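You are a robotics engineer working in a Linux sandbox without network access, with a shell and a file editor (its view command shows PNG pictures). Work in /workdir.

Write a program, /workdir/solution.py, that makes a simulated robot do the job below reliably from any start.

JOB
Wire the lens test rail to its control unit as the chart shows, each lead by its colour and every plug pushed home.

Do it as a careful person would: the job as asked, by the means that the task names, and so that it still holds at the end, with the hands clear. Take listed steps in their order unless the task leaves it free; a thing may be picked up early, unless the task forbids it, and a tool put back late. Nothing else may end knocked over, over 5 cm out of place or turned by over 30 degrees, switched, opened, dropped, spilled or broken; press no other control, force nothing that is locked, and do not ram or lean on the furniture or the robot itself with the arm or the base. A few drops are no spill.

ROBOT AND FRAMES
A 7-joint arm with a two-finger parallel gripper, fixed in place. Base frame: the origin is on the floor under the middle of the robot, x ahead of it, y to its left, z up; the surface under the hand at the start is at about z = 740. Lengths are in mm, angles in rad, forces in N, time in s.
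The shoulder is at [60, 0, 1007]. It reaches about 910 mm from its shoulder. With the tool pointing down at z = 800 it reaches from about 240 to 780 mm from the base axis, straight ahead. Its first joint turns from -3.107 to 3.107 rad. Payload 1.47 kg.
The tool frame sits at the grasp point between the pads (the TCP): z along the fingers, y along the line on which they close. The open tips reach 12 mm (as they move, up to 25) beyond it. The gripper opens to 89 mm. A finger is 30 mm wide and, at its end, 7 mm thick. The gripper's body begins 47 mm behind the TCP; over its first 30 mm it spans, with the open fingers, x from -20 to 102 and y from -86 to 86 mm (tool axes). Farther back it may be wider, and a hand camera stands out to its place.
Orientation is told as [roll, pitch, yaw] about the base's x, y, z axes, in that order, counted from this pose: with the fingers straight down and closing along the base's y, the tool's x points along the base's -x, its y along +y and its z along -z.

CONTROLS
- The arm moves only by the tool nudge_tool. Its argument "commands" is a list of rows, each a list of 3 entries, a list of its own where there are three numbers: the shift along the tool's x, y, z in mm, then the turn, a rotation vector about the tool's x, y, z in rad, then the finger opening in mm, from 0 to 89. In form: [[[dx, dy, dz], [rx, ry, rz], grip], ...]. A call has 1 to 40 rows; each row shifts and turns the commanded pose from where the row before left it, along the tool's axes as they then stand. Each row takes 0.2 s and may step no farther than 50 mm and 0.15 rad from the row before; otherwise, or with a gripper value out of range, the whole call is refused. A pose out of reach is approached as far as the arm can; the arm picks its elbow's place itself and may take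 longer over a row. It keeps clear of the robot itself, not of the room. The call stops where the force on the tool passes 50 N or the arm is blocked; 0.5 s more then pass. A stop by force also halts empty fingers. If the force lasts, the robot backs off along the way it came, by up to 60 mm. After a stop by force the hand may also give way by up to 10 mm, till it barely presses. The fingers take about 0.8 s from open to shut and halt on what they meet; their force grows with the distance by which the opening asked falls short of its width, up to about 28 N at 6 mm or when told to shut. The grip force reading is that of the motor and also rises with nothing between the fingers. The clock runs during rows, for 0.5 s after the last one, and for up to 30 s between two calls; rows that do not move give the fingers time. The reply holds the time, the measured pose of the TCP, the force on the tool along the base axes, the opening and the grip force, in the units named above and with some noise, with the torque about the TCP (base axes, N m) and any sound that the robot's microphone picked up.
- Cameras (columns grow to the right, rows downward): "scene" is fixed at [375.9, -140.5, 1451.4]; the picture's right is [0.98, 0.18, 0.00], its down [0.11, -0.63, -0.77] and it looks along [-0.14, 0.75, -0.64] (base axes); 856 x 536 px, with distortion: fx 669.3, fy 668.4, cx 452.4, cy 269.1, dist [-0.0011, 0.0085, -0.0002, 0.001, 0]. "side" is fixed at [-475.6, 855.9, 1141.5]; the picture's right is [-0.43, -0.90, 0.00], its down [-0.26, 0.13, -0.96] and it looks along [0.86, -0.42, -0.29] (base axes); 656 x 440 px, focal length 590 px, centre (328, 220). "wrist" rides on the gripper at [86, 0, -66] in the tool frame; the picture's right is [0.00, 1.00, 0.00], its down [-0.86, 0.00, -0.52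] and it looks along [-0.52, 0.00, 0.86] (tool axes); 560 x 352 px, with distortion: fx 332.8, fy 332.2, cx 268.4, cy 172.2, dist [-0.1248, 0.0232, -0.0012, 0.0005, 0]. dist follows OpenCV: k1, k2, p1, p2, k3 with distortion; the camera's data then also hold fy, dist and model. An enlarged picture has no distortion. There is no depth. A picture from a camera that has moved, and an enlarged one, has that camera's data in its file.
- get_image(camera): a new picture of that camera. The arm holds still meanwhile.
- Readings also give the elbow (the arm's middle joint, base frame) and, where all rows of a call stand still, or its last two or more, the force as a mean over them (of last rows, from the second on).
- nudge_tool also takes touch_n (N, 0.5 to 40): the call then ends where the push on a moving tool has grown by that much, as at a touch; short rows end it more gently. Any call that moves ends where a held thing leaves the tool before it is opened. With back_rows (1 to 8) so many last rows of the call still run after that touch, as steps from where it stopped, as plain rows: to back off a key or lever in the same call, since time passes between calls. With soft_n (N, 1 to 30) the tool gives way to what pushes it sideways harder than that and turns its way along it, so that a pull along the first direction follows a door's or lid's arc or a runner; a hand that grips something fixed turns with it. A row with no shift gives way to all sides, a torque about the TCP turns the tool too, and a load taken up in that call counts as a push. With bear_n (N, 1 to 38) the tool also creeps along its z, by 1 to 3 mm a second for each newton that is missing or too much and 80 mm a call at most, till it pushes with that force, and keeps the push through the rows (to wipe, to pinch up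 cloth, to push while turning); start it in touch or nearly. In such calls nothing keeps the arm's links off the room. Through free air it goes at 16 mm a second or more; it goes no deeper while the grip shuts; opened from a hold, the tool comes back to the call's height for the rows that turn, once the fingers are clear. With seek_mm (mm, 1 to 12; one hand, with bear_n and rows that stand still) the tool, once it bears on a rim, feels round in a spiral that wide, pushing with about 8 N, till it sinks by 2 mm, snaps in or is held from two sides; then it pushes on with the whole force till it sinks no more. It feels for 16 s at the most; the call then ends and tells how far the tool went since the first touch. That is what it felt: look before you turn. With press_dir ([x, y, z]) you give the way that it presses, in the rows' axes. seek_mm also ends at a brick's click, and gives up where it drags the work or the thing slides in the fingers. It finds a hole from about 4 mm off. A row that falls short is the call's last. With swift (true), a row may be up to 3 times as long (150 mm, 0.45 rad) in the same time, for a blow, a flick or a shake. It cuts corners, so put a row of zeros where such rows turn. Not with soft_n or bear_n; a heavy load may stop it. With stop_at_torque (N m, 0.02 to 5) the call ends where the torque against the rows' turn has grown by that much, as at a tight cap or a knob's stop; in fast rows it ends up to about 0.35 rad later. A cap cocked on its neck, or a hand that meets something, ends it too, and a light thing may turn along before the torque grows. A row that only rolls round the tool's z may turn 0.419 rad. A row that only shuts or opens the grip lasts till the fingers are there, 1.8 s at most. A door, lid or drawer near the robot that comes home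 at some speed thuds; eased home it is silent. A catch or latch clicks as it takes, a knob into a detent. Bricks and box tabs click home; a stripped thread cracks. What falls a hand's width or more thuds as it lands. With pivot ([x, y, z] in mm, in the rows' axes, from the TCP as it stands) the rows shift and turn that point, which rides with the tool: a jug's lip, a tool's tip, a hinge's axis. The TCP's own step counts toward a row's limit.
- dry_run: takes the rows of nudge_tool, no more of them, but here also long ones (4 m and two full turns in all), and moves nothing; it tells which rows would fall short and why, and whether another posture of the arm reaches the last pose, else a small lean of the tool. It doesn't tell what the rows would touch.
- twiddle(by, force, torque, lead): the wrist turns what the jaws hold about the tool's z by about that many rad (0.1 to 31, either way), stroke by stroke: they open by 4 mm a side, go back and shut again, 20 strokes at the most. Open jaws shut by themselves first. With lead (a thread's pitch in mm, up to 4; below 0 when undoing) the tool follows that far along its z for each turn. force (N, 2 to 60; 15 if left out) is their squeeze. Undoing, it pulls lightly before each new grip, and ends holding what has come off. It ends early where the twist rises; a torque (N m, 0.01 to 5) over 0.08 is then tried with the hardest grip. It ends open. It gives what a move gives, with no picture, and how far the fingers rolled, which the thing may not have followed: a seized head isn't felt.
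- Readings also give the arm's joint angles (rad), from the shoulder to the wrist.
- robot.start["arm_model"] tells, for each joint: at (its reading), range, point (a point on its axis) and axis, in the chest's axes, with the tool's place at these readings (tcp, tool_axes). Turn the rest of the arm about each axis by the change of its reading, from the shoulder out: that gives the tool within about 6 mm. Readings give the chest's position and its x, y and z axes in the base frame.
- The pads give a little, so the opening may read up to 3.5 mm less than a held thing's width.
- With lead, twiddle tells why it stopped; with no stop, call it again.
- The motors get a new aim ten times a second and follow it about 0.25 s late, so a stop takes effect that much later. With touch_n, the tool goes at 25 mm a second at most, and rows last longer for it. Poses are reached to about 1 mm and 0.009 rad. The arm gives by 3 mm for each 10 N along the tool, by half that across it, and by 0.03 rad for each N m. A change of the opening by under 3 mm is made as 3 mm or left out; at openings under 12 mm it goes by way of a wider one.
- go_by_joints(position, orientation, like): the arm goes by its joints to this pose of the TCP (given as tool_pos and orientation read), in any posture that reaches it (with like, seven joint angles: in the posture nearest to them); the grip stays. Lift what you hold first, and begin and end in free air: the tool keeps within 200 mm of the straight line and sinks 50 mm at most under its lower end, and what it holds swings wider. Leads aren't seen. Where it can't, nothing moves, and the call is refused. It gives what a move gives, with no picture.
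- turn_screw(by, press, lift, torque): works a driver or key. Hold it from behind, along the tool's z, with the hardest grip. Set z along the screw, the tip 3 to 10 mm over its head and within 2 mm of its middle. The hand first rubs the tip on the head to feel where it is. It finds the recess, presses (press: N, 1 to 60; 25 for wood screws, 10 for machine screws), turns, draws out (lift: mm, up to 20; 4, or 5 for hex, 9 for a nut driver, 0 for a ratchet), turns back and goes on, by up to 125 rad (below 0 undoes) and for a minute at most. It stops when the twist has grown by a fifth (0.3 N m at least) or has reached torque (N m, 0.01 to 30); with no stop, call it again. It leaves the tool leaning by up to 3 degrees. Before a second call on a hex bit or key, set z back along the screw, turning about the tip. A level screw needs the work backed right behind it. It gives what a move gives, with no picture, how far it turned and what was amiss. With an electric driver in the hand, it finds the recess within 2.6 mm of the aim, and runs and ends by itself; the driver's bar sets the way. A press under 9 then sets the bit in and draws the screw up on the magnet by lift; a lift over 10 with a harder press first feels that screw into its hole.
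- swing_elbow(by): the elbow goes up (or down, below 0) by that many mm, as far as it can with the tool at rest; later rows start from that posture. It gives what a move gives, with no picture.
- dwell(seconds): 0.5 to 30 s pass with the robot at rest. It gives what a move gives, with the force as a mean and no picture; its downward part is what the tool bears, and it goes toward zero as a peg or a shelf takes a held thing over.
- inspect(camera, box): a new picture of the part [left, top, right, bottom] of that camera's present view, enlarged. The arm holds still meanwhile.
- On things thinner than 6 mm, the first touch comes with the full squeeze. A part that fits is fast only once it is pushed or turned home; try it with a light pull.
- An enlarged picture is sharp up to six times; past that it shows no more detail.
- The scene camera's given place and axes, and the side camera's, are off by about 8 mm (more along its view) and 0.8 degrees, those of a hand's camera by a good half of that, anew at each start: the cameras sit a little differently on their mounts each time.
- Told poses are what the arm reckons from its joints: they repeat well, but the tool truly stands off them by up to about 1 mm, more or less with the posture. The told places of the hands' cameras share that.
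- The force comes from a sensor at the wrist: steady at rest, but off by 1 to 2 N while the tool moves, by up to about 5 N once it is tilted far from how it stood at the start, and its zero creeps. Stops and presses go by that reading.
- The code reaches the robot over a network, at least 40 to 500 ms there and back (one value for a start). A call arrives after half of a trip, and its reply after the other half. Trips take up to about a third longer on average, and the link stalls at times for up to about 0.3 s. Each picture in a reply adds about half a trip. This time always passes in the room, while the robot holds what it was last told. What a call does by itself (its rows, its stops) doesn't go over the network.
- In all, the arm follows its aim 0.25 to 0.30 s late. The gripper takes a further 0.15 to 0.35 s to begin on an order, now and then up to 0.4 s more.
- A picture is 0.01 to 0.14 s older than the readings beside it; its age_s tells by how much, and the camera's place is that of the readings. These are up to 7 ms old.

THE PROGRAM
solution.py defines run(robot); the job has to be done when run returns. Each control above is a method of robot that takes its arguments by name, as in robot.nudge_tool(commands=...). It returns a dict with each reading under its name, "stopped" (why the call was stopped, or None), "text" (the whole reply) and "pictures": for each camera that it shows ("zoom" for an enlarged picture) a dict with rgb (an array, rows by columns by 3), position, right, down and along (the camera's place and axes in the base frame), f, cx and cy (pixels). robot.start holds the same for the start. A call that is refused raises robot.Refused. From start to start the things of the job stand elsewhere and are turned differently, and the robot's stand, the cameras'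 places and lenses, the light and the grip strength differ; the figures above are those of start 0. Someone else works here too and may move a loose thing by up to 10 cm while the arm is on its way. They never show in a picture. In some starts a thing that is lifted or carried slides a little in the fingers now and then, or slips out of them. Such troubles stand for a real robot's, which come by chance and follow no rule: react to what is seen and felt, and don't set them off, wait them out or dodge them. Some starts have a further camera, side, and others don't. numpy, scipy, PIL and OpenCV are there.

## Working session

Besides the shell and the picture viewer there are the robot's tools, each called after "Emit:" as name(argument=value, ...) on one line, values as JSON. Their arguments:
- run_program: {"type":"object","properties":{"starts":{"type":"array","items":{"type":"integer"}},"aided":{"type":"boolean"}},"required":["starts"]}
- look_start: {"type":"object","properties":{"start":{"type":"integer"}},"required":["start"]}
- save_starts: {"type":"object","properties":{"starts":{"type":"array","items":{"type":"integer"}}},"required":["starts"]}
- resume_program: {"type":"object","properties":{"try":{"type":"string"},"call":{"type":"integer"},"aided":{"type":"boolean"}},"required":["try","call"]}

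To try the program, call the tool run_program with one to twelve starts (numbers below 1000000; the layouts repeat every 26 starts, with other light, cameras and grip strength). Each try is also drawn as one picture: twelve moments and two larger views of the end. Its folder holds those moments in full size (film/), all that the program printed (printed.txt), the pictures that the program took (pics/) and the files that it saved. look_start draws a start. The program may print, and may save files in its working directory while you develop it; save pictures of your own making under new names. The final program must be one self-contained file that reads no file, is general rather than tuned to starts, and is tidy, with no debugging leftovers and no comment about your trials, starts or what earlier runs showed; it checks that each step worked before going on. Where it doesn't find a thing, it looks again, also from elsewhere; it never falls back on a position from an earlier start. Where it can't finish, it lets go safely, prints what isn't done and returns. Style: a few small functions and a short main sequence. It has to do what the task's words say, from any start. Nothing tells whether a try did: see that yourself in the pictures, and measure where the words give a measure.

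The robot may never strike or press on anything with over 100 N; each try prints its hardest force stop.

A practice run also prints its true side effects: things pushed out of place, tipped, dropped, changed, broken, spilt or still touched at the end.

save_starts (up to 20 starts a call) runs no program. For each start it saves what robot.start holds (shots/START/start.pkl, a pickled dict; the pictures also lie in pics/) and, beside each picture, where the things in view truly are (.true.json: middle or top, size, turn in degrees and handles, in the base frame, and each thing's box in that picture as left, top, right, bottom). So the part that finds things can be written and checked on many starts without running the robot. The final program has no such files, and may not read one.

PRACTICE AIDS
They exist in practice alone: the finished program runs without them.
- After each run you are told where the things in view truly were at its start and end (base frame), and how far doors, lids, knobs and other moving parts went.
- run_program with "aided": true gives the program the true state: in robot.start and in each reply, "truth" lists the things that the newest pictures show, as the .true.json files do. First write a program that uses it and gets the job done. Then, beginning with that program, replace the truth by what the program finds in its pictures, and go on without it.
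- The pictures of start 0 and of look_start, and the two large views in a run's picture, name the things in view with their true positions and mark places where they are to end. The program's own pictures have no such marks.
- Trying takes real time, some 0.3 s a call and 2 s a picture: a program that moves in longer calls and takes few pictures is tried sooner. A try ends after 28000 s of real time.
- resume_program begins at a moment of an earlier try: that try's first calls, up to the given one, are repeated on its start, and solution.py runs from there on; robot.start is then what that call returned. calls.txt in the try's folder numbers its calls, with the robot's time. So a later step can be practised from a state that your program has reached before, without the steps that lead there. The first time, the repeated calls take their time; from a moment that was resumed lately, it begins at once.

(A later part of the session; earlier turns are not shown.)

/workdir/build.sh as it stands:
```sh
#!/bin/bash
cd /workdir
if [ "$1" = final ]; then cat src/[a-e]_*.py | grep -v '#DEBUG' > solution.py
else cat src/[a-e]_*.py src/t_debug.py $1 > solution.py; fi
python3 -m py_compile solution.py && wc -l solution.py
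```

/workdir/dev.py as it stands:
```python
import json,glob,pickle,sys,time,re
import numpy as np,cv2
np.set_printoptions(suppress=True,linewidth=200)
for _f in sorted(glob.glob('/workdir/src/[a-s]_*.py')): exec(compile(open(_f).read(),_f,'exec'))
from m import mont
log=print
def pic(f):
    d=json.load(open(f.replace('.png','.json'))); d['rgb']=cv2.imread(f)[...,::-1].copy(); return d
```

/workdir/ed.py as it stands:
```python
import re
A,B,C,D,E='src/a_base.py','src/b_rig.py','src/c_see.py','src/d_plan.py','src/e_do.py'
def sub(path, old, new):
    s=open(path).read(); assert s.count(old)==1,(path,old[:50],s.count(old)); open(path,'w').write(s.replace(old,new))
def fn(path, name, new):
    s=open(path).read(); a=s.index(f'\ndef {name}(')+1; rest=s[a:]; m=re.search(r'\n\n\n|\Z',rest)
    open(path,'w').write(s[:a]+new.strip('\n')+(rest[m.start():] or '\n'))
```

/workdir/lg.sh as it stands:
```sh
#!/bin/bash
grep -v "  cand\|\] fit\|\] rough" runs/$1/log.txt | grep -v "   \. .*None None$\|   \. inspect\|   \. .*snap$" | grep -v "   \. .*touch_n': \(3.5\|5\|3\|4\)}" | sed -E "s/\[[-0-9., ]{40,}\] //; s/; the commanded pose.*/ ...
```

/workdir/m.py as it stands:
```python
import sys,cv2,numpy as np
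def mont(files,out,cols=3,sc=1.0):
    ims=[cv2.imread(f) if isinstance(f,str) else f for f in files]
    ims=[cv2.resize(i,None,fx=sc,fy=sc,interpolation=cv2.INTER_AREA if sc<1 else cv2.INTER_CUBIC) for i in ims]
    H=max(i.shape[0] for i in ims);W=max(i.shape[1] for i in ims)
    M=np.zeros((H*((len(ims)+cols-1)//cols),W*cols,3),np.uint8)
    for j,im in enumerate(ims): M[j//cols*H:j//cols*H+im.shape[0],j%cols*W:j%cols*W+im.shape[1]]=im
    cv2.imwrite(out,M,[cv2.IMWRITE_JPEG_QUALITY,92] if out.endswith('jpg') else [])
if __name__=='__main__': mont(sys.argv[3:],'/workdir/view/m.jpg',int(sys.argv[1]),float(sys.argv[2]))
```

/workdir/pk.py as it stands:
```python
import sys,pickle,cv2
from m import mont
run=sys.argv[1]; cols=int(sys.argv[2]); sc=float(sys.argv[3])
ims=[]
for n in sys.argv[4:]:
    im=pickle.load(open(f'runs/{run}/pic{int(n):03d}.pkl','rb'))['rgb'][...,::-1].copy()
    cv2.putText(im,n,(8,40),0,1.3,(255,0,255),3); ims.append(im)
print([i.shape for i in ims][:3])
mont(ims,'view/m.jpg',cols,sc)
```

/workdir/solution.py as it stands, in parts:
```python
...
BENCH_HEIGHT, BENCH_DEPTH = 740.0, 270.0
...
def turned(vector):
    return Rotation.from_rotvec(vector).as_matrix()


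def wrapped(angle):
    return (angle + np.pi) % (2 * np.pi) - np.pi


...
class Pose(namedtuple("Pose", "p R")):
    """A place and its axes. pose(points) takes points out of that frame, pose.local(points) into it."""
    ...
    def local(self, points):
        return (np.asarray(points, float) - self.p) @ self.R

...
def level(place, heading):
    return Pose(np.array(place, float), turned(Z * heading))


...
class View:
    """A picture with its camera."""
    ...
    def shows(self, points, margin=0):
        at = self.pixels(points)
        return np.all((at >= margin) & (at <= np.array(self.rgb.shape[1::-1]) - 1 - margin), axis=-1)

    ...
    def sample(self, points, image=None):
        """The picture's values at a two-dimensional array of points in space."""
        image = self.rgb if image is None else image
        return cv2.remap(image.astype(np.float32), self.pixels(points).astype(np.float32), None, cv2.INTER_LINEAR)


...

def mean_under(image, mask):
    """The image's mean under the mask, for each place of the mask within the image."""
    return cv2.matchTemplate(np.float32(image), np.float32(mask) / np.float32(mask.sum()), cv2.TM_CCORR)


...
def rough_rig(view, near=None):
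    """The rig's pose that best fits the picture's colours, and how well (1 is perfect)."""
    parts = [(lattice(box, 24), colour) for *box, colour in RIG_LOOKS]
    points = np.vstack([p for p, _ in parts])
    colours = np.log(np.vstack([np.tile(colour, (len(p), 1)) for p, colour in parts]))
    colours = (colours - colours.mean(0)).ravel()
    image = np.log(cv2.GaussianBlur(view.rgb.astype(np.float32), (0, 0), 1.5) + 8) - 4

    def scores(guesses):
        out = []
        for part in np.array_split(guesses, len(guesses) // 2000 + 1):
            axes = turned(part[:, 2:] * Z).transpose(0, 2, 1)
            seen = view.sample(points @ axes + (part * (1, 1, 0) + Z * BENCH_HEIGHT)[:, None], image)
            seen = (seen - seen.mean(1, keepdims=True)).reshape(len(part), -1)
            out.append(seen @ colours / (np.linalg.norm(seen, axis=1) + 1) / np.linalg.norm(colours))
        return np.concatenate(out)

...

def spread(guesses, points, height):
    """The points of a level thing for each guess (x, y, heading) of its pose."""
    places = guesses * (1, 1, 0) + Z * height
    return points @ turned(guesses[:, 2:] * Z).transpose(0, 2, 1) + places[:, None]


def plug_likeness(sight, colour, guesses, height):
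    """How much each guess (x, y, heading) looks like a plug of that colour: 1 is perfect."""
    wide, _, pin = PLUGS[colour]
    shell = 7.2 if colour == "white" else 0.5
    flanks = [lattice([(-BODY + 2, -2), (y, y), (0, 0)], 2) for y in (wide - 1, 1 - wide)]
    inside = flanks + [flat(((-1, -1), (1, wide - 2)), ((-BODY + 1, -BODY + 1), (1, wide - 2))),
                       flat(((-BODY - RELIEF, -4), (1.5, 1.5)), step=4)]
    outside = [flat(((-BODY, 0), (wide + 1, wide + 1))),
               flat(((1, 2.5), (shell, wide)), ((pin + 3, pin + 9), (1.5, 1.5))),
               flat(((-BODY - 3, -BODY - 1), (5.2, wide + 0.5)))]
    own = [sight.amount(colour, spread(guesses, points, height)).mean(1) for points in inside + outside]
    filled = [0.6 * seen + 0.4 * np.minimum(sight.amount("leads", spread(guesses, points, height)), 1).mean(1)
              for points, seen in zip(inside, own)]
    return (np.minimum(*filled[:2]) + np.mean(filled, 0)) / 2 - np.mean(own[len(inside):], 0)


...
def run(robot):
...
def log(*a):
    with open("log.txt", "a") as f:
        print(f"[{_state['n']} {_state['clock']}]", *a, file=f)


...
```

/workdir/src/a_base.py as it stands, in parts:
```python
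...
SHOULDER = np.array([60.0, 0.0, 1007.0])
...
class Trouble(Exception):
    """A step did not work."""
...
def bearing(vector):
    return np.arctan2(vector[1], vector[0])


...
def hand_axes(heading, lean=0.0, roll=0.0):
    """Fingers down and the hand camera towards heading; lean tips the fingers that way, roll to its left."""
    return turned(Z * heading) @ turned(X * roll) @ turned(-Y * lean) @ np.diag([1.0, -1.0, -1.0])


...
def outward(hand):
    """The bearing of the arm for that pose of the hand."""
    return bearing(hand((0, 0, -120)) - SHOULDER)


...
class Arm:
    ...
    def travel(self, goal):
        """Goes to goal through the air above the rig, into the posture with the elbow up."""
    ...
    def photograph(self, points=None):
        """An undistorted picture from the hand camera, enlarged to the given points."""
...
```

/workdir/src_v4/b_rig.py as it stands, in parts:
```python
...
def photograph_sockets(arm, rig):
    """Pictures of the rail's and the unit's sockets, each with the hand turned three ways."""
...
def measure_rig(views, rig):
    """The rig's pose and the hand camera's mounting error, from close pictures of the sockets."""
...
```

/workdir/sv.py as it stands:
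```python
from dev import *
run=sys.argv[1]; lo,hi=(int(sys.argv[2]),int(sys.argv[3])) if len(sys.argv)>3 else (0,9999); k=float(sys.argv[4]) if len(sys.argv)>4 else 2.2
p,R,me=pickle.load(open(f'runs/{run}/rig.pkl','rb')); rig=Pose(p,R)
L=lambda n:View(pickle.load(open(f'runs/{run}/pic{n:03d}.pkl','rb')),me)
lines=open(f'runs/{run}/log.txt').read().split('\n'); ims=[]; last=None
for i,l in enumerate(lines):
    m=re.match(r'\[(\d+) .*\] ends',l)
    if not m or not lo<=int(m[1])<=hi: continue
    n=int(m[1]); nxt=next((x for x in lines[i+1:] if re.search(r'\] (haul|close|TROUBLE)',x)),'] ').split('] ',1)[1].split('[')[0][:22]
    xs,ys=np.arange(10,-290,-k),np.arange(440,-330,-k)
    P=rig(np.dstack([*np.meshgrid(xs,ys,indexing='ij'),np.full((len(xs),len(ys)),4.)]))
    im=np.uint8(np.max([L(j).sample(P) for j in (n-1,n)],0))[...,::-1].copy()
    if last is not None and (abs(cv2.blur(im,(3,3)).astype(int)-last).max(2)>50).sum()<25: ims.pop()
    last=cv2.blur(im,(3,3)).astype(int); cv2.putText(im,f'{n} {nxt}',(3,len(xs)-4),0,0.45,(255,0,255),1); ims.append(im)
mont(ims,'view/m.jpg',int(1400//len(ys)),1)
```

```bash
cd /workdir; head -40 runs/028_start99/log.txt | cut -c1-420; grep -n "stopped\|blocked" runs/028_start99/log.txt | grep -v "as much as" | cut -c1-600 | head
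```

```text
[1 3.5]    . go_by {'position': [452.97, 197.93, 1092.0], 'orientation': [0.0, 0.75, -2.68], 'like': [0.47, 0.3, 0.0, 1.8, 0.0, 1.1, 0.0]} [453.0, 197.8, 1091.7] [0.452, -0.634, 0.014, 2.58, 0.014, 0.445, -0.005] [-0.4, 0.0, 0.0] 88.8 None None
[2 4.3]    . nudge {'commands': 1} [453.0, 197.9, 1091.5] [0.452, -0.632, 0.016, 2.58, 0.012, 0.445, -0.005] [-0.5, -0.1, 0.0] 88.8 None None
[3 4.3]    . inspect [0, 0, 560, 352]
[3 4.3] rough [567. 186. 740.] -0.5 [795.  190.6 740. ] -0.8 0.7348065032008565
[4 7.6]    . go_by {'position': [700.91, 51.35, 923.39], 'orientation': [0.49, 0.4, -1.75], 'like': [0.04, 0.3, 0.0, 1.8, 0.0, 1.1, -1.36]} [701.1, 50.7, 923.2] [0.093, 0.333, -0.026, 1.955, 0.726, 0.344, -1.848] [-0.3, -0.2, 0.1] 88.8 None None
[5 8.4]    . nudge {'commands': 1} [700.8, 51.2, 923.4] [0.094, 0.333, -0.026, 1.957, 0.726, 0.344, -1.847] [-0.5, 0.0, -0.1] 88.8 None None
[6 8.4]    . inspect [198, 0, 338, 251]
[7 10.2]    . go_by {'position': [705.16, 357.32, 923.39], 'orientation': [0.49, 0.4, -1.75], 'like': [0.51, 0.3, 0.0, 1.8, 0.0, 1.1, -0.88]} [716.0, 170.0, 918.8] [0.117, 0.449, 0.136, 1.812, 0.209, 0.356, -1.276] [-0.3, -3.2, 1.7] 89.6 the force on the tool passed its limit at 50 N (the readings are from after the stop); the commanded pose is now the measured one None
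[8 11.0]    . nudge {'commands': 1} [716.2, 173.6, 917.6] [0.115, 0.452, 0.145, 1.806, 0.216, 0.36, -1.285] [-2.9, 1.3, 1.4] 89.3 None None
[9 13.2]    . go_by {'position': [431.24, 236.17, 1092.0], 'orientation': [0.0, 0.75, -2.58], 'like': [0.57, 0.3, 0.0, 1.8, 0.0, 1.1, 0.0]} [431.3, 236.4, 1092.5] [0.559, -0.634, 0.007, 2.581, 0.016, 0.44, -0.012] [-0.5, -0.2, 0.2] 88.8 None None
[10 14.0]    . nudge {'commands': 1} [431.3, 236.2, 1092.4] [0.56, -0.634, 0.005, 2.58, 0.017, 0.443, -0.016] [-0.5, -0.2, 0.0] 88.8 None None
[11 14.0]    . inspect [0, 0, 560, 352]
[11 14.0] rough [567. 186. 740.] -0.5 [798.8 177.5 740. ] 0.5 0.7147063720696992
[12 17.6]    . go_by {'position': [707.91, 36.14, 923.39], 'orientation': [0.49, 0.4, -1.73], 'like': [0.01, 0.3, 0.0, 1.8, 0.0, 1.1, -1.41]} [708.3, 36.0, 922.9] [0.023, 0.356, 0.012, 1.916, 0.735, 0.38, -1.902] [-0.4, 0.0, 0.1] 88.8 None None
[13 18.4]    . nudge {'commands': 1} [708.1, 36.5, 923.0] [0.023, 0.356, 0.01, 1.918, 0.735, 0.38, -1.902] [-0.4, 0.0, 0.2] 88.8 None None
[14 18.4]    . inspect [198, 0, 339, 253]
[15 20.1]    . go_by {'position': [705.18, 342.13, 923.39], 'orientation': [0.49, 0.4, -1.73], 'like': [0.49, 0.3, 0.0, 1.8, 0.0, 1.1, -0.93]} [715.8, 124.1, 913.9] [0.019, 0.433, 0.162, 1.836, 0.34, 0.38, -1.477] [-3.3, 0.8, 0.7] 88.8 the force on the tool passed its limit at 50 N (the readings are from after the stop); the commanded pose is now the measured one None
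[16 20.9]    . nudge {'commands': 1} [715.1, 124.3, 913.7] [0.017, 0.431, 0.164, 1.838, 0.342, 0.382, -1.48] [-3.2, 0.6, 0.3] 88.8 None None
[17 23.3]    . go_by {'position': [176.23, 424.37, 1092.0], 'orientation': [0.0, 0.75, -1.84], 'like': [1.3, 0.3, 0.0, 1.8, 0.0, 1.1, 0.0]} [175.9, 424.8, 1092.0] [1.285, -0.632, 0.021, 2.58, 0.019, 0.443, -0.01] [-0.2, 0.1, -0.1] 88.8 None None
[18 24.1]    . nudge {'commands': 1} [176.3, 424.0, 1092.0] [1.285, -0.634, 0.019, 2.58, 0.021, 0.447, -0.016] [-0.3, 0.0, 0.0] 88.8 None None
[19 24.1]    . inspect [0, 0, 560, 352]
[19 24.1] rough [567. 186. 740.] -0.5 [ 21.8 513.7 740. ] 124.6 0.5651500202935895
[20 26.1]    . go_by {'position': [365.45, 316.7, 1092.0], 'orientation': [0.0, 0.75, -2.34], 'like': [0.8, 0.3, 0.0, 1.8, 0.0, 1.1, 0.0]} [366.0, 316.3, 1091.7] [0.808, -0.632, -0.005, 2.578, 0.002, 0.449, -0.003] [-0.3, -0.1, -0.3] 88.8 None None
[21 26.9]    . nudge {'commands': 1} [365.5, 316.6, 1091.7] [0.805, -0.632, -0.002, 2.578, -0.002, 0.449, 0.0] [-0.5, -0.2, 0.1] 88.8 None None
[22 26.9]    . inspect [0, 0, 560, 352]
[22 26.9] rough [567. 186. 740.] -0.5 [543.1 156.8 740. ] 0.9 0.680457778107654
[23 30.6]    . go_by {'position': [453.14, 14.85, 923.39], 'orientation': [0.49, 0.4, -1.72], 'like': [-0.05, 0.3, 0.0, 1.8, 0.0, 1.1, -1.48]} [453.3, 14.3, 923.4] [-0.117, -0.466, 0.124, 2.796, 0.983, 0.4, -2.155] [-0.3, 0.0, 0.0] 88.8 None None
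[24 31.4]    . nudge {'commands': 1} [453.4, 14.5, 923.6] [-0.117, -0.466, 0.124, 2.796, 0.983, 0.4, -2.154] [-0.2, -0.1, -0.1] 88.8 None None
[25 31.4]    . inspect [198, 0, 338, 252]
[26 34.8]    . go_by {'position': [448.4, 320.81, 923.39], 'orientation': [0.49, 0.4, -1.72], 'like': [0.72, 0.3, 0.0, 1.8, 0.0, 1.1, -0.7]} [448.1, 321.2, 924.0] [0.536, -0.08, 0.099, 2.512, -0.71, 0.122, -0.005] [-0.4, -0.4, 0.0] 88.8 None None
[27 35.6]    . nudge {'commands': 1} [448.2, 320.8, 923.7] [0.534, -0.08, 0.098, 2.512, -0.709, 0.12, -0.007] [-0.3, -0.2, 0.1] 88.8 None None
[28 35.6]    . inspect [200, 0, 339, 252]
[29 38.3]    . go_by {'position': [399.29, 376.6, 909.43], 'orientation': [0.0, 0.62, -3.13], 'like': [0.95, 0.3, 0.0, 1.8, 0.0, 1.1, 0.93]} [399.4, 376.5, 909.7] [1.538, 0.037, -0.572, 2.313, -0.911, 0.613, 1.669] [-0.3, -0.1, 0.0] 88.8 None None
[30 39.1]    . nudge {'commands': 1} [399.4, 376.4, 909.6] [1.536, 0.037, -0.571, 2.313, -0.911, 0.611, 1.667] [-0.3, -0.1, 0.0] 88.8 None None
[31 39.1]    . inspect [75, 26, 463, 66]
[32 41.2]    . go_by {'position': [404.03, 70.63, 909.43], 'orientation': [0.0, 0.62, -3.13], 'like': [0.25, 0.3, 0.0, 1.8, 0.0, 1.1, 0.23]} [403.8, 70.2, 909.1] [0.497, -0.681, -0.44, 2.976, -1.108, 0.332, 1.031] [-0.4, 0.2, 0.2] 88.8 None None
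[33 42.0]    . nudge {'commands': 1} [403.9, 70.5, 909.4] [0.499, -0.681, -0.442, 2.976, -1.108, 0.332, 1.031] [-0.2, -0.1, 0.1] 88.8 None None
[34 42.0]    . inspect [73, 25, 462, 65]
[35 44.5]    . go_by {'position': [451.39, 127.92, 923.39], 'orientation': [-0.49, 0.4, 1.75], 'like': [0.45, 0.3, 0.0, 1.8, 0.0, 1.1, 1.84]} [451.7, 128.0, 923.6] [0.302, -0.326, 0.169, 2.642, -0.845, 0.592, 2.426] [-0.2, -0.2, 0.0] 88.8 None None
[36 45.3]    . nudge {'commands': 1} [451.5, 127.7, 923.6] [0.304, -0.328, 0.168, 2.644, -0.846, 0.59, 2.424] [-0.3, -0.3, 0.2] 88.8 None None
219:[132 217.8]    . nudge {'commands': 10, 'bear_n': 8, 'press_dir': [0.99, 0.0, 0.11], 'pivot': [29.77, 0.0, 25.6], 'seek_mm': 4} [515.1, 51.0, 811.1] [-0.571, 0.216, 0.67, 2.361, -0.276, 0.532, 0.311] [-1.2, 0.8, -0.4] 16.8 stopped in row 10: it sank and bears again, or is held from two sides; the commanded pose is now the measured one None
```

View /workdir/runs/028_start99/film.png

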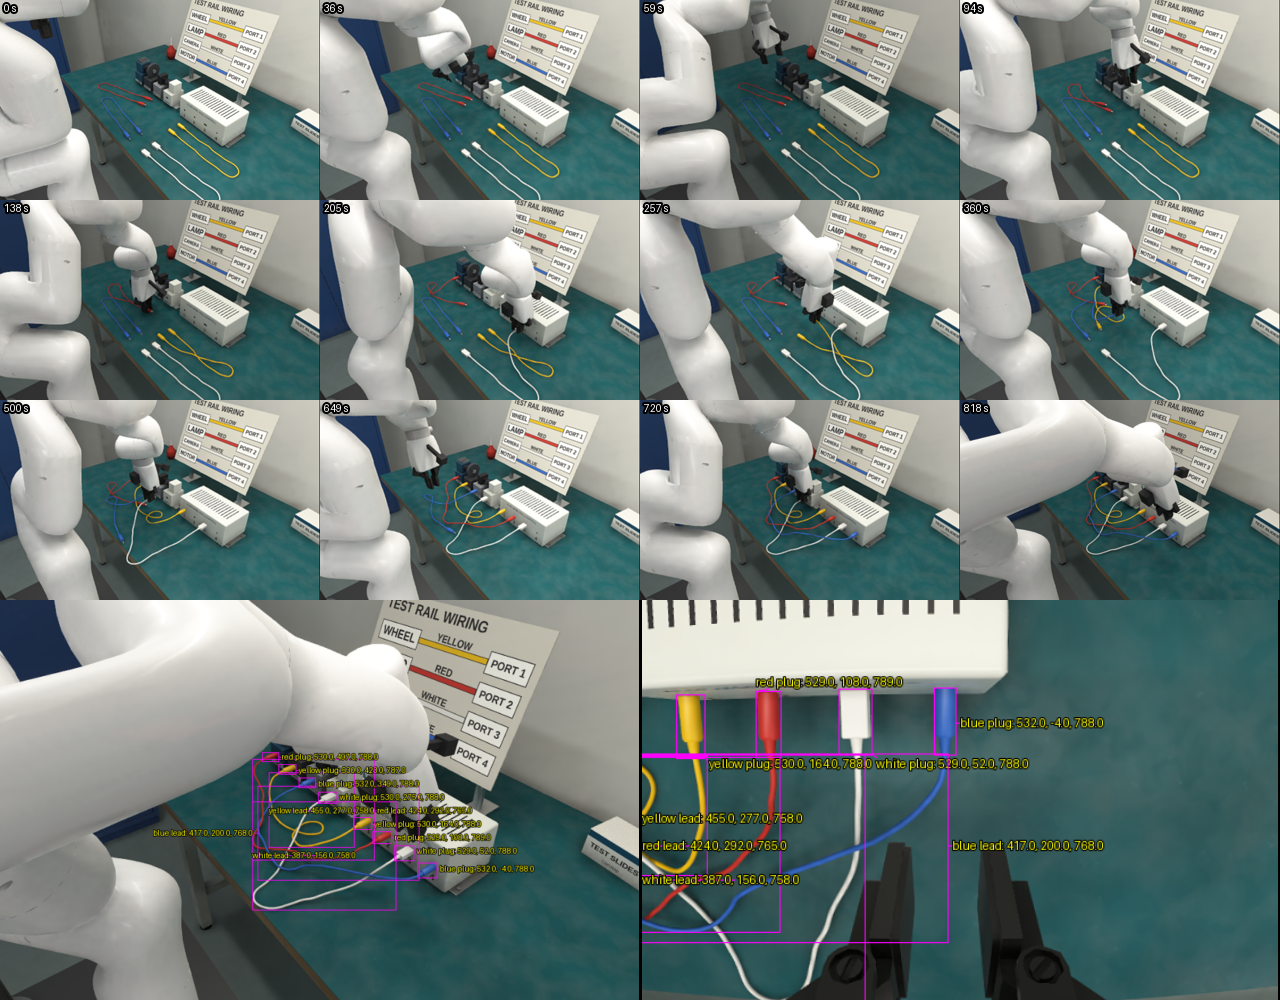

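```bash
cd /workdir; python3 pk.py 028_start99 2 1 3 11 19 22; for r in runs/02[1-38]_*; do echo -n "${r:5} "; grep "rough" $r/log.txt | head -1 | sed 's/.*rough//' | cut -c1-70 | tr '\n' ' '; grep "\] fit" $r/log.txt | tail -1 | cut -d' ' -f4-12; done
```

```text
[(350, 560, 3), (350, 560, 3), (350, 560, 3)]
021_start10  [371. 495. 740.] 45.6 [345.6 499.4 740. ] 45.8 0.8232688345859897 20 20 0.1 [339.69 501.38 740.  ] 45.03
021_start11  [392. 546. 740.] 43.3 [381.9 540.  740. ] 45.3 0.8255385571823569 20 20 0.08 [375.58 536.94 740.  ] 45.09
021_start4  [422. 494. 740.] 43.4 [413.2 505.6 740. ] 45.8 0.8229557449060075 20 17 0.65 [410.39 501.65 740.  ] 45.09
021_start9  [571.  81. 740.] -0.2 [548.8 108.8 740. ] 1.1 0.7521771026934502 20 20 0.22 [542.81 113.22 740.  ] -0.01
022_start52  [389. 558. 740.] 45.9 [375.  542.5 740. ] 45.4 0.8268478036464437 20 20 0.22 [374.04 537.72 740.  ] 45.12
022_start53  [409. 497. 740.] 44.2 [404.4 501.9 740. ] 44.1 0.811567450210868 20 20 0.18 [410.54 500.37 740.  ] 44.99
022_start54  [334. 504. 740.] 46.5 [344.4 506.2 740. ] 45.8 0.785884991428017 20 20 0.18 [340.89 500.03 740.  ] 44.85
022_start57  [609. 193. 740.] 2.1 [601.2 212.5 740. ] 0.9 0.8167462818909398 20 20 0.24 [594.95 213.51 740.  ] -0.06
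022_start58  [594. 168. 740.] 1.1 [600.  156.2 740. ] 0.6 0.8071305040322172 20 20 0.18 [594.22 163.59 740.  ] -0.06
022_start59  [418. 547. 740.] 44.3 [405.6 507.5 740. ] 44.5 0.8345996035362709 20 20 0.09 [410.29 501.6  740.  ]
023_start60  [462. 501. 740.] 46.5 [447.5 476.9 740. ] 44.1 0.7915470743434377 20 20 0.15 [445.98 465.47 740.  ] 45.05
023_start64  [591. 202. 740.] 1.1 [598.8 215.  740. ] 1.1 0.7789403967127984 20 20 0.15 [595.26 214.49 740.  ] -0.0
023_start65  [407. 489. 740.] 46.0 [405.6 506.9 740. ] 45.1 0.839937402744047 20 20 0.13 [409.45 501.47 740.  ] 45.05
023_start66  [348. 423. 740.] 45.9 [346.9 441.8 740. ] 46.1 0.784493452098503 20 20 0.26 [339.54 430.06 740.  ] 45.07
023_start67  [616. 151. 740.] 0.7 [593.8 159.4 740. ] 0.4 0.812202826612227 20 20 0.19 [595.37 164.   740. 
023_start68  [380. 481. 740.] 44.6 [381.9 464.4 740. ] 44.4 0.8156525369616441 20 20 0.14 [373.69 466.51 740.  ] 45.06
023_start84  [606. 169. 740.] 0.3 [603.7 159.3 740. ] 1.3 0.8087486298310504 20 20 0.19 [594.74 164.63 740.  ] 0.04
023_start85  [409. 522. 740.] 46.4 [408.8 503.7 740. ] 45.2 0.8435367533963338 20 20 0.13 [410.21 500.18 740.  ] 45.0
028_start100  [332. 414. 740.] 46.7 [343.1 437.5 740. ] 45.3 0.7520134042518221 20 20 0.21 [340.4 430.8 740. ] 44.97 [
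028_start101  [379. 460. 740.] 45.0 [379.3 468.8 740. ] 45.9 0.8159166656735164 20 20 0.13 [373.99 465.73 740.  ] 45.06
028_start102  [438. 432. 740.] 43.4 [413.1 433.2 740. ] 46.2 0.778155179665237 20 20 0.12 [409.76 429.88 740.  ] 45.02
028_start103  [381. 414. 740.] 46.6 [378.7 402.5 740. ] 44.7 0.7534571744934344 20 20 0.22 [374.96 394.78 740.  ] 45.05
028_start107  [383. 531. 740.] 46.1 [381.2 529.4 740. ] 45.8 0.813411254743965 20 20 0.26 [373.03 535.46 740.  ] 45.07
028_start95  [421. 496. 740.] 45.5 [410.  503.1 740. ] 44.2 0.8158915134588837 20 20 0.04 [410.33 501.49 740.  ] 45.06
028_start96  [540. 212. 740.] -0.8 [553.8 207.5 740. ] 0.8 0.7281467097652681 20 20 0.25 [544.   213.67 740. 
028_start97  [436. 490. 740.] 46.0 [450.6 466.9 740. ] 45.4 0.7995225753038361 20 20 0.24 [445.22 465.86 740.  ] 45.07
028_start98  [404. 488. 740.] 44.9 [420. 500. 740.] 45.7 0.8030887402725904 20 20 0.12 [410.37 501.3  740.  ]
028_start99  [567. 186. 740.] -0.5 [795.  190.6 740. ] -0.8 0.7348065032008565 20 17 0.54 [542.73 162.48 740.  ] -0.2
```

View /workdir/view/m.jpg

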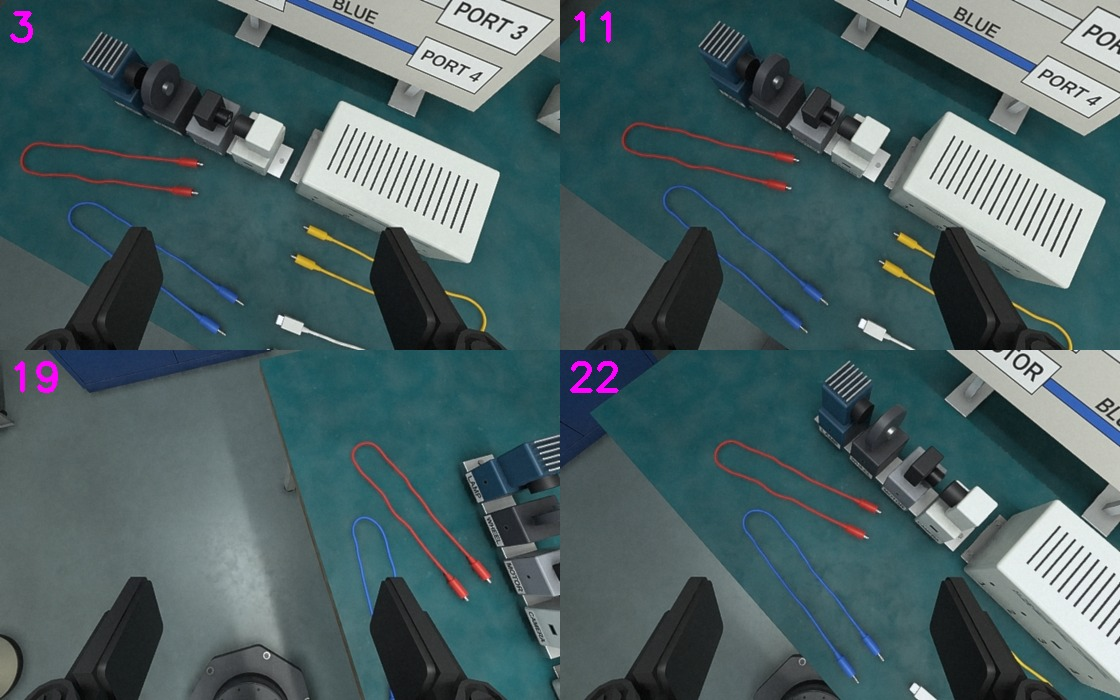

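```bash
cd /workdir; cat > p2.py <<'EOF'
from ed import *
sub(B,'''    """The rig's pose that best fits the picture's colours, and how well (1 is perfect)."""
''','''    """The rig's pose that best fits the picture's colours, anywhere or near a given one, and how well (1 is perfect)."""
''')
sub(B,'''            axes = turned(part[:, 2:] * Z).transpose(0, 2, 1)
            seen = view.sample(points @ axes + (part * (1, 1, 0) + Z * BENCH_HEIGHT)[:, None], image)
            seen = (seen - seen.mean(1, keepdims=True)).reshape(len(part), -1)
            out.append(seen @ colours / (np.linalg.norm(seen, axis=1) + 1) / np.linalg.norm(colours))
''','''            places = spread(part, points, BENCH_HEIGHT)
            seen = view.sample(places, image)
            seen = (seen - seen.mean(1, keepdims=True)).reshape(len(part), -1)
            likeness = seen @ colours / (np.linalg.norm(seen, axis=1) + 1) / np.linalg.norm(colours)
            out.append(likeness * view.shows(places).mean(1))
''')
s=open(C).read(); a=s.index("def spread("); b=s.index("def plug_likeness"); text=s[a:b]; open(C,"w").write(s[:a]+s[b:])
sub(A,"def mean_under(",text+"def mean_under(")
EOF
python3 p2.py; ./build.sh; cat > y6.py <<'EOF'
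import sys,pickle,glob,re,numpy as np
from solution import *
from multiprocessing import Pool
def one(run):
    p,R,err=pickle.load(open(f"{run}/rig.pkl","rb")); rig=Pose(p,R); out=[]
    for l in open(f"{run}/log.txt"):
        m=re.match(r"\[(\d+) [\d.]+\] rough \[(.*?)\] (\S+)",l)
        if m:
            hint=level([float(v) for v in m[2].split()],np.radians(float(m[3]))); v=View(pickle.load(open(f"{run}/pic{int(m[1]):03d}.pkl","rb")))
            s=run[5:]
            for near in (None,hint):
                r,f=rough_rig(v,near); s+=f" | {rig.local(r((0,70,0)))[:2].round()-(0,70)} {np.degrees(wrapped(r.heading-rig.heading)):.1f} {f:.2f}"
            out.append(s)
    return "\n".join(out)
def scene(k):
    st=pickle.load(open(f"shots/{k}/start.pkl","rb")); r,f=rough_rig(View(st["pictures"]["scene"])); return k,r.p[:2].round(),round(np.degrees(r.heading),1),round(float(f),2)
if __name__=="__main__":
  with Pool(4) as P:
    print("\n".join(P.map(one,sorted(glob.glob("runs/02[1-38]_*")))))
    for r in P.map(scene,sorted(int(k[6:]) for k in glob.glob("shots/*"))): print(*r,end=" ; ")
EOF
nproc; time python3 y6.py
```

```text
1155 solution.py
2
021_start10 | [ 2. -6.] 0.7 0.82 | [ 2. -5.] 0.7 0.82
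021_start11 | [ 6. -2.] 0.2 0.83 | [ 6. -2.] 0.2 0.83
021_start4 | [4. 1.] 0.7 0.82 | [4. 1.] 0.7 0.82
021_start4 | [ 7. 13.] -0.4 0.83 | [4. 1.] 0.7 0.83
021_start9 | [ 5. -4.] 1.1 0.75 | [ 5. -5.] 1.1 0.75
022_start52 | [4. 3.] 0.3 0.83 | [4. 3.] 0.2 0.83
022_start53 | [-2.  5.] -0.9 0.81 | [-2.  6.] -0.9 0.81
022_start54 | [6. 2.] 0.9 0.79 | [6. 2.] 0.9 0.79
022_start57 | [ 5. -1.] 1.0 0.82 | [ 5. -1.] 1.0 0.82
022_start58 | [ 5. -7.] 0.7 0.81 | [ 5. -7.] 0.7 0.81
022_start59 | [2. 7.] -0.5 0.83 | [2. 8.] -0.6 0.83
023_start60 | [10.  7.] -1.0 0.79 | [11.  7.] -1.0 0.79
023_start64 | [2. 0.] 1.1 0.78 | [2. 1.] 1.1 0.78
023_start65 | [1. 7.] 0.1 0.84 | [1. 7.] 0.1 0.84
023_start66 | [12.  3.] 1.1 0.78 | [12.  3.] 1.1 0.78
023_start67 | [-2. -5.] 0.4 0.81 | [-2. -4.] 0.4 0.81
023_start68 | [ 5. -7.] -0.6 0.82 | [ 5. -8.] -0.6 0.82
023_start84 | [ 7. -5.] 1.3 0.81 | [ 7. -5.] 1.3 0.81
023_start85 | [1. 3.] 0.2 0.84 | [1. 4.] 0.3 0.84
028_start100 | [6. 3.] 0.3 0.75 | [7. 3.] 0.3 0.75
028_start101 | [ 5. -2.] 0.8 0.82 | [ 5. -1.] 0.8 0.82
028_start102 | [3. 0.] 1.1 0.78 | [ 7. 12.] -0.3 0.78
028_start103 | [8. 3.] -0.3 0.75 | [9. 2.] -0.3 0.75
028_start107 | [  1. -10.] 0.7 0.81 | [  1. -11.] 0.8 0.81
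028_start95 | [2. 1.] -0.8 0.82 | [2. 1.] -0.8 0.82
028_start96 | [ 9. -6.] 0.7 0.73 | [ 9. -7.] 0.7 0.73
028_start97 | [ 4. -3.] 0.4 0.80 | [ 4. -3.] 0.4 0.80
028_start98 | [ 5. -8.] 0.7 0.80 | [ 5. -8.] 0.7 0.80
028_start99 | [ 10. -19.] 2.8 0.72 | [ 10. -20.] 2.8 0.72
028_start99 | [12.  1.] 3.3 0.71 | [12.  1.] 3.2 0.71
028_start99 | [-518.  347.] 33.5 0.45 | [ 8. 97.] -1.6 0.03
028_start99 | [ 3. 61.] -1.7 0.65 | [ 8. 74.] -2.9 0.64
0 [379. 534.] 46.1 0.87 ; 1 [412. 512.] 46.0 0.85 ; 2 [331. 498.] 43.3 0.83 ; 3 [401. 499.] 43.8 0.83 ; 4 [422. 494.] 43.4 0.84 ; 5 [591. 196.] 1.0 0.87 ; 6 [619. 166.] 1.6 0.86 ; 7 [416. 514.] 46.3 0.88 ; 8 [445. 479.] 44.9 0.84 ; 9 [571.  81.] -0.2 0.81 ; 10 [371. 495.] 45.6 0.83 ; 11 [392. 546.] 43.3 0.83 ; 12 [569. 188.] 2.0 0.84 ; 13 [420. 531.] 46.6 0.86 ; 14 [376. 416.] 46.0 0.8 ; 15 [603. 156.] 1.6 0.84 ; 16 [384. 469.] 46.5 0.86 ; 17 [411. 513.] 46.2 0.8 ; 18 [529. 221.] 0.3 0.8 ; 19 [458. 462.] 44.9 0.83 ; 20 [431. 501.] 44.9 0.81 ; 21 [556. 178.] 0.9 0.87 ; 22 [333. 424.] 43.7 0.85 ; 23 [391. 429.] 44.5 0.82 ; 24 [409. 414.] 44.1 0.86 ; 25 [366. 429.] 47.0 0.85 ; 
real	0m41.087s
user	1m17.554s
sys	0m2.884s
```

```bash
cd /workdir; cat > p3.py <<'EOF'
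from ed import *
fn(B,"find_rig",'''
def glance(arm, out, near=None):
    """The rig's rough pose and its likeness in a picture from high up, with the arm at the bearing out."""
    arm.travel(Pose(level(SHOULDER, out)((440, 0, 85)), hand_axes(out, 0.75)))
    rig, fit = rough_rig(arm.photograph(), near)
    log("rough", near and near.p.round(), near and np.degrees(near.heading).round(1), rig.p.round(1), np.degrees(rig.heading).round(1), fit) #DEBUG
    return rig, fit


def find_rig(arm):
    """Finds the rig in the scene camera's picture or by looking around; comes close only once a second look agrees."""
    hint, fit = rough_rig(View(arm.robot.start["pictures"]["scene"]))
    first = outward(arm.pose)
    for turn in (0, -0.5, 0.5, -1, 1, -0.25, 0.25):
        try:
            if fit < 0.68:
                hint, fit = glance(arm, first + turn)
            if fit >= 0.68:
                rig, fit = glance(arm, bearing(hint((0, 70, 0)) - SHOULDER) + turn / 5, hint)
                if fit > 0.62:
                    rig, arm.mount_error = measure_rig(photograph_sockets(arm, rig), rig)
                    return rig
        except Trouble as trouble:
            print("Looking for the rig again:", trouble)
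    raise Trouble("the rail and its control unit were not found")
''')
EOF
python3 p3.py; ./build.sh; ./lg.sh 028_start96 160 | grep -v "push \|lowest\|gap \|free place\|in hand" | head -70; python3 sv.py 028_start96
```

```text
1163 solution.py
25 ends r>LAMP[-19,136]C b>MOTOR[-194,118]R w>PORT 3[-157,22]R y>PORT 1[-27,-6]C w>CAMERA[-205,29]R b>PORT 4[-239,133]R y>WHEEL[-75,2]R r>PORT 2[-66,128]R
25 haul red 18.0 False [-22,154,2] [0,-0.48]
32 touched -0.4 0.0
36 width 0.0
38 TROUBLE the fingers did not take what they should
42 ends r>LAMP[-17,137]C w>PORT 3[-157,22]R b>MOTOR[-194,118]R y>PORT 1[-27,-6]C w>CAMERA[-205,29]R b>PORT 4[-239,133]R y>WHEEL[-74,2]R r>PORT 2[-66,128]R
42 haul red 30.0 False [-23,166,2] [0,-0.48]
49 touched -0.39 0.0
53 width 0.0
55 TROUBLE the fingers did not take what they should
59 ends r>LAMP[-16,137]C b>MOTOR[-194,118]R w>PORT 3[-157,22]R y>PORT 1[-27,-6]C w>CAMERA[-205,29]R b>PORT 4[-239,133]R y>WHEEL[-74,2]R r>PORT 2[-67,128]R
59 haul red 420.0 False [-97,319,2] [0,0]
66 touched 0.8 0.0
68 width 3.2
80 ends w>PORT 3[-157,22]R b>MOTOR[-200,109]C y>PORT 1[-27,-6]C r>LAMP[-80,260] w>CAMERA[-205,29]R b>PORT 4[-247,136]C y>WHEEL[-75,2]R r>LAMP[-234,323]H
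80 haul blue 18.0 False [-187,122,2] [0,0]
87 touched 0.6 0.0
89 width 12.9
99 ends r>LAMP[-234,323]H w>PORT 3[-157,22]R b>MOTOR[-196,80]R y>PORT 1[-27,-6]C w>CAMERA[-205,28]R b>PORT 4[-246,136]C r>PORT 2[-80,260] y>WHEEL[-74,2]R
99 haul yellow 18.0 False [-30,-24,2] [0,-0.48]
106 touched -0.09 0.0
110 width 12.0
120 ends w>PORT 3[-157,22]R b>MOTOR[-196,80]R y>PORT 1[-90,59]R r>LAMP[-79,260] w>CAMERA[-205,28]R b>PORT 4[-246,136]C y>WHEEL[-72,4]H r>LAMP[-233,322]H
120 haul blue 18.0 False [-235,150,2] [0,0]
127 touched 0.6 0.0
129 width 12.9
139 ends w>PORT 3[-157,22]R b>MOTOR[-196,79]R y>PORT 1[-90,59]R r>LAMP[-90,243] w>CAMERA[-205,28]R b>PORT 4[-211,127]R y>WHEEL[-72,3]H r>LAMP[-233,322]H
142 close white PORT 3 (array([-156.2, 22.9, 5,]), 81.9)
146 touched 0.39 0.0
148 width 17.2
167 ends b>MOTOR[-196,79]R y>PORT 1[-90,59]R r>LAMP[-90,243] w>CAMERA[-205,28]R b>PORT 4[-211,128]R y>WHEEL[-72,4]H r>LAMP[-234,323]H
170 close blue MOTOR (array([-195.5, 79.9, 6.5]), -156.0)
174 touched 0.39 0.0
176 width 12.9
184 'bear_n': 8, 'press_dir': [0.99, 0.01, 0.11], 'pivot': [33.51, 0.0, 23.16], 'seek_mm': 4} [517.1, 397.9, 809.1] [-0.9, -0.4, -0.5] 12.9 stopped in row 10: i
197 ends y>PORT 1[-90,59]R r>LAMP[-90,244] w>CAMERA[-205,29]R b>PORT 4[-211,128]R y>WHEEL[-72,4]H r>LAMP[-234,323]H
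200 close yellow PORT 1 (array([-89.2, 59.6, 6.5]), 81.2)
204 touched 0.49 0.0
206 width 12.9
226 ends r>LAMP[-90,243] w>CAMERA[-205,28]R b>PORT 4[-211,127]R y>WHEEL[-93,-23]C r>LAMP[-234,323]H
226 haul yellow 18.0 True [-76,-17,2] [0.1 0,]
233 touched 0.33 0.0
235 width 12.9
238 'touch_n': 7.0} [433.8, 195.0, 842.8] [5.2, -0.3, -3.0] 12.9 stopped in row 3: touch
245 ends r>LAMP[-90,243] w>CAMERA[-205,28]R b>PORT 4[-211,127]R y>WHEEL[-103,-0]R r>LAMP[-234,323]H
245 haul red 12.0 False [-99,251,2] [0,0]
252 touched -0.2 4.3
254 width 12.9
263 close red LAMP (array([-145.1, 179.7, 6.5]), -41.9)
267 touched 0.49 0.0
269 width 12.9
288 ends w>CAMERA[-205,29]R b>PORT 4[-213,123]R y>WHEEL[-103,-0]R r>PORT 2[-234,322]H
291 close white CAMERA (array([-203.6, 29.4, 5,]), 81.9)
295 touched 0.19 0.0
297 width 17.2
316 ends b>PORT 4[-213,123]R y>WHEEL[-103,-0]R r>PORT 2[-233,321]H
319 close blue PORT 4 (array([-212.5, 123.4, 6.5]), -156.0)
323 touched 0.59 0.0
325 width 12.9
345 ends y>WHEEL[-103,-0]R r>PORT 2[-233,322]H
348 close yellow WHEEL (array([-101.9, -0.1, 6.5]), 42.5)
352 touched 0.39 0.0
354 width 12.9
374 ends r>PORT 2[-233,322]H
377 close red PORT 2 (array([-232.1, 322,, 6.5]), 21.6)
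381 touched -0.95 4.3
383 width 12.9
408 width 12.9
435 width 12.9
468 width 16.8
```

View /workdir/view/m.jpg

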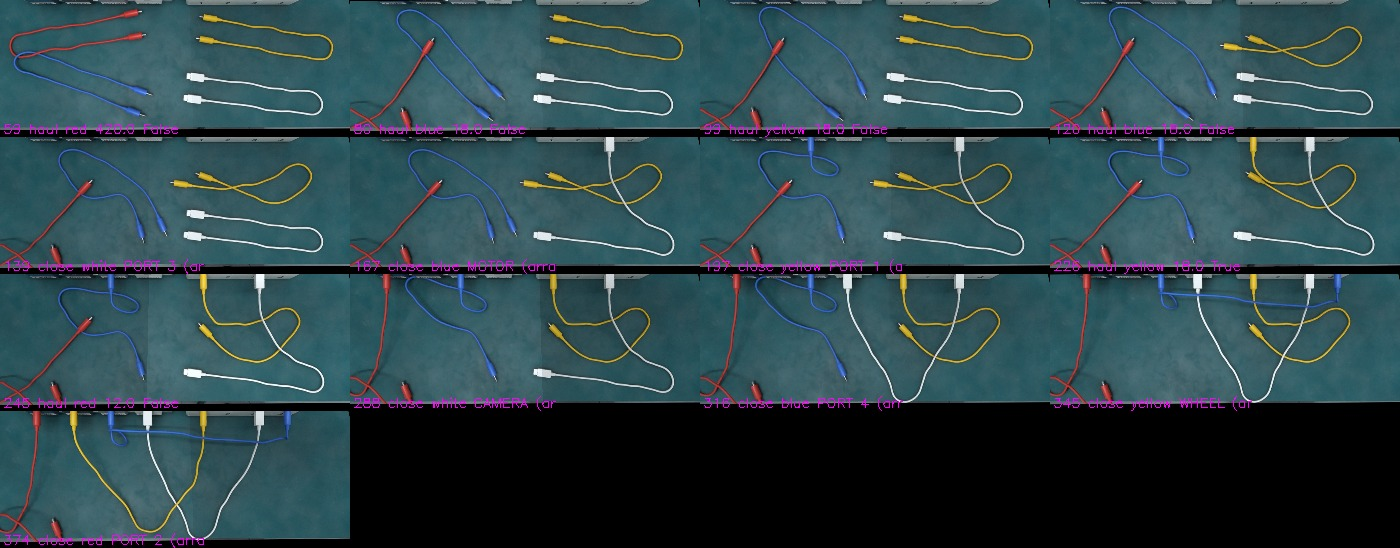

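```bash
cd /workdir; ./lg.sh 028_start103 140 | grep -v "push \|lowest\|gap \|free place\|in hand\|touched\|width" | head -60; ./lg.sh 028_start99 140 | grep -B22 "TROUBLE" | tail -26; python3 sv.py 028_start103
```

```text
25 ends y>PORT 1[-83,-105]R r>LAMP[-23,181]C w>PORT 3[-164,55]R r>PORT 2[-71,188]H b>MOTOR[-110,118]R y>WHEEL[-158,-102]H w>CAMERA[-212,47]R
25 haul red 18.0 False [-21,199,2] [0,-0.48]
46 ends b>MOTOR[-109,118]H y>PORT 1[-83,-105]R w>PORT 3[-164,55]R r>PORT 2[-86,69]R y>WHEEL[-158,-102]H w>CAMERA[-212,47]R r>PORT 2[-66,183]
49 close blue MOTOR (array([-110.7, 117.9, 6.5]), -116.5)
63 'bear_n': 8, 'press_dir': [1.0, -0.0, 0.05], 'pivot': [34.56, 0.0, 23.97], 'seek_mm': 4} [225.4, 507.6, 810.4] [-0.8, -0.8, -0.1] 12.8 st
75 ends y>PORT 1[-84,-106]R w>PORT 3[-164,55]R r>PORT 2[-86,69]R y>WHEEL[-159,-102]H w>CAMERA[-212,48]R r>PORT 2[-66,182] b>PORT 4[-152,140]
78 close yellow PORT 1 (array([-83.9, -104.5, 6.5]), 81.9)
103 ends w>PORT 3[-164,55]R r>PORT 2[-85,69]R y>WHEEL[-157,-101]H w>CAMERA[-212,47]R r>PORT 2[-66,182] b>PORT 4[-152,139]R
106 close white PORT 3 (array([-164.3, 55.8, 5,]), 98.7)
131 ends r>PORT 2[-85,69]R y>WHEEL[-157,-101]H w>CAMERA[-212,48]R r>PORT 2[-66,183] b>PORT 4[-152,140]R
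134 close red PORT 2 (array([-86.5, 69.4, 6.5]), -95.7)
160 ends y>WHEEL[-158,-101]H w>CAMERA[-212,48]R r>LAMP[-68,181] b>PORT 4[-153,139]R
163 close yellow WHEEL (array([-157.4, -100.2, 6.5]), 53.8)
163 TROUBLE the yellow plug does not lie free where it was expected
167 ends w>CAMERA[-212,47]R r>LAMP[-68,181] y>WHEEL[-157,-101] b>PORT 4[-152,139]R
170 close white CAMERA (array([-211.7, 48.2, 5,]), 98.8)
195 ends y>WHEEL[-171,-77]R r>LAMP[-68,181] b>PORT 4[-152,139]R
198 close yellow WHEEL (array([-171.3, -75.9, 6.5]), 43.3)
223 ends r>LAMP[-68,181] b>PORT 4[-152,139]R
223 haul red 18.0 False [-82,192,2] [0,0]
235 'touch_n': 7.0} [167.6, 449.3, 843.1] [2.2, 2.8, -3.3] 12.8 stopped in row 3: touch
241 close red LAMP
241 TROUBLE the red plug does not lie free where it was expected
245 ends r>LAMP[-93,173] b>PORT 4[-152,139]R
245 haul red 18.0 False [-109,182,2] [0,0]
263 close red LAMP (array([-125.6, 117.5, 6.5]), 14.5)
263 TROUBLE the red plug does not lie free where it was expected
267 ends r>LAMP[-125,117] b>PORT 4[-154,141]H
267 haul red 12.0 False [-137,114,2] [0,0]
285 close red LAMP (array([-184.4, 247.6, 6.5]), 37.7)
285 TROUBLE the red plug does not lie free where it was expected
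289 ends b>PORT 4[-154,140]R r>LAMP[-183,247]
292 close blue PORT 4 (array([-155.1, 140.4, 6.5]), -118.1)
317 ends r>LAMP[-193,162]
317 haul red 18.0 True [-209,152,2] [0,0]
336 ends r>LAMP[-174,226]
336 haul red 12.0 False [-184,219,2] [0,0]
354 close red LAMP (array([-163.8, 257.6, 6.5]), 14.4)
354 TROUBLE the red plug does not lie free where it was expected
358 ends r>LAMP[-164,257]
358 haul red 12.0 False [-175,254,2] [0,0]
376 close red LAMP (array([-164.6, 307.9, 6.5]), 23.2)
153 lowest 0.49 roll 0.0 [-0.4 0.4 -0.2]
154 width 12.9
157 in hand yellow [-1.1 -0,0.9] -3.3 0.78 12.9
161 push 7 [-7,0,-1.4] [-6.3 -1.9 0.9] 
162 push 12 [-5.2 0.3 -1.7] [-12.1 -2.6 1.3] 
163 push 16 [-0.3 0.2 -1.4] [-14.2 0.1 -0.4] snap
164 push 1.5 [-0.4 0.3 -1.5] [-1.6 1.7 -2.7] snap
169 gap WHEEL 0.9
173 ends b>MOTOR[-186,40] y>PORT 1[-172,57] r>PORT 2[-72,177]H b>PORT 4[-233,44]R w>CAMERA[-228,-41]R
173 haul blue 78.0 False [-178,117,2] [0,0]
176 free place [-155,-30,6] -97.0 37.0
180 touched -0.5 0.0
181 lowest 0.6 roll 0.0 [-0.2 0.4 -0.1]
182 width 3.1
190 free place [-95,20,6] 0.0 77.0
193 close blue MOTOR (array([-154.9, -31.2, 6.5]), -96.3)
197 touched -0.31 0.0
198 lowest 0.59 roll 0.0 [-0.1 0.5 0,]
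199 width 12.9
202 in hand blue [-0.9 -0,0.8] -6.2 0.78 12.9
210 gap MOTOR None
213 gap MOTOR None
213 TROUBLE the blue plug is not in MOTOR
```

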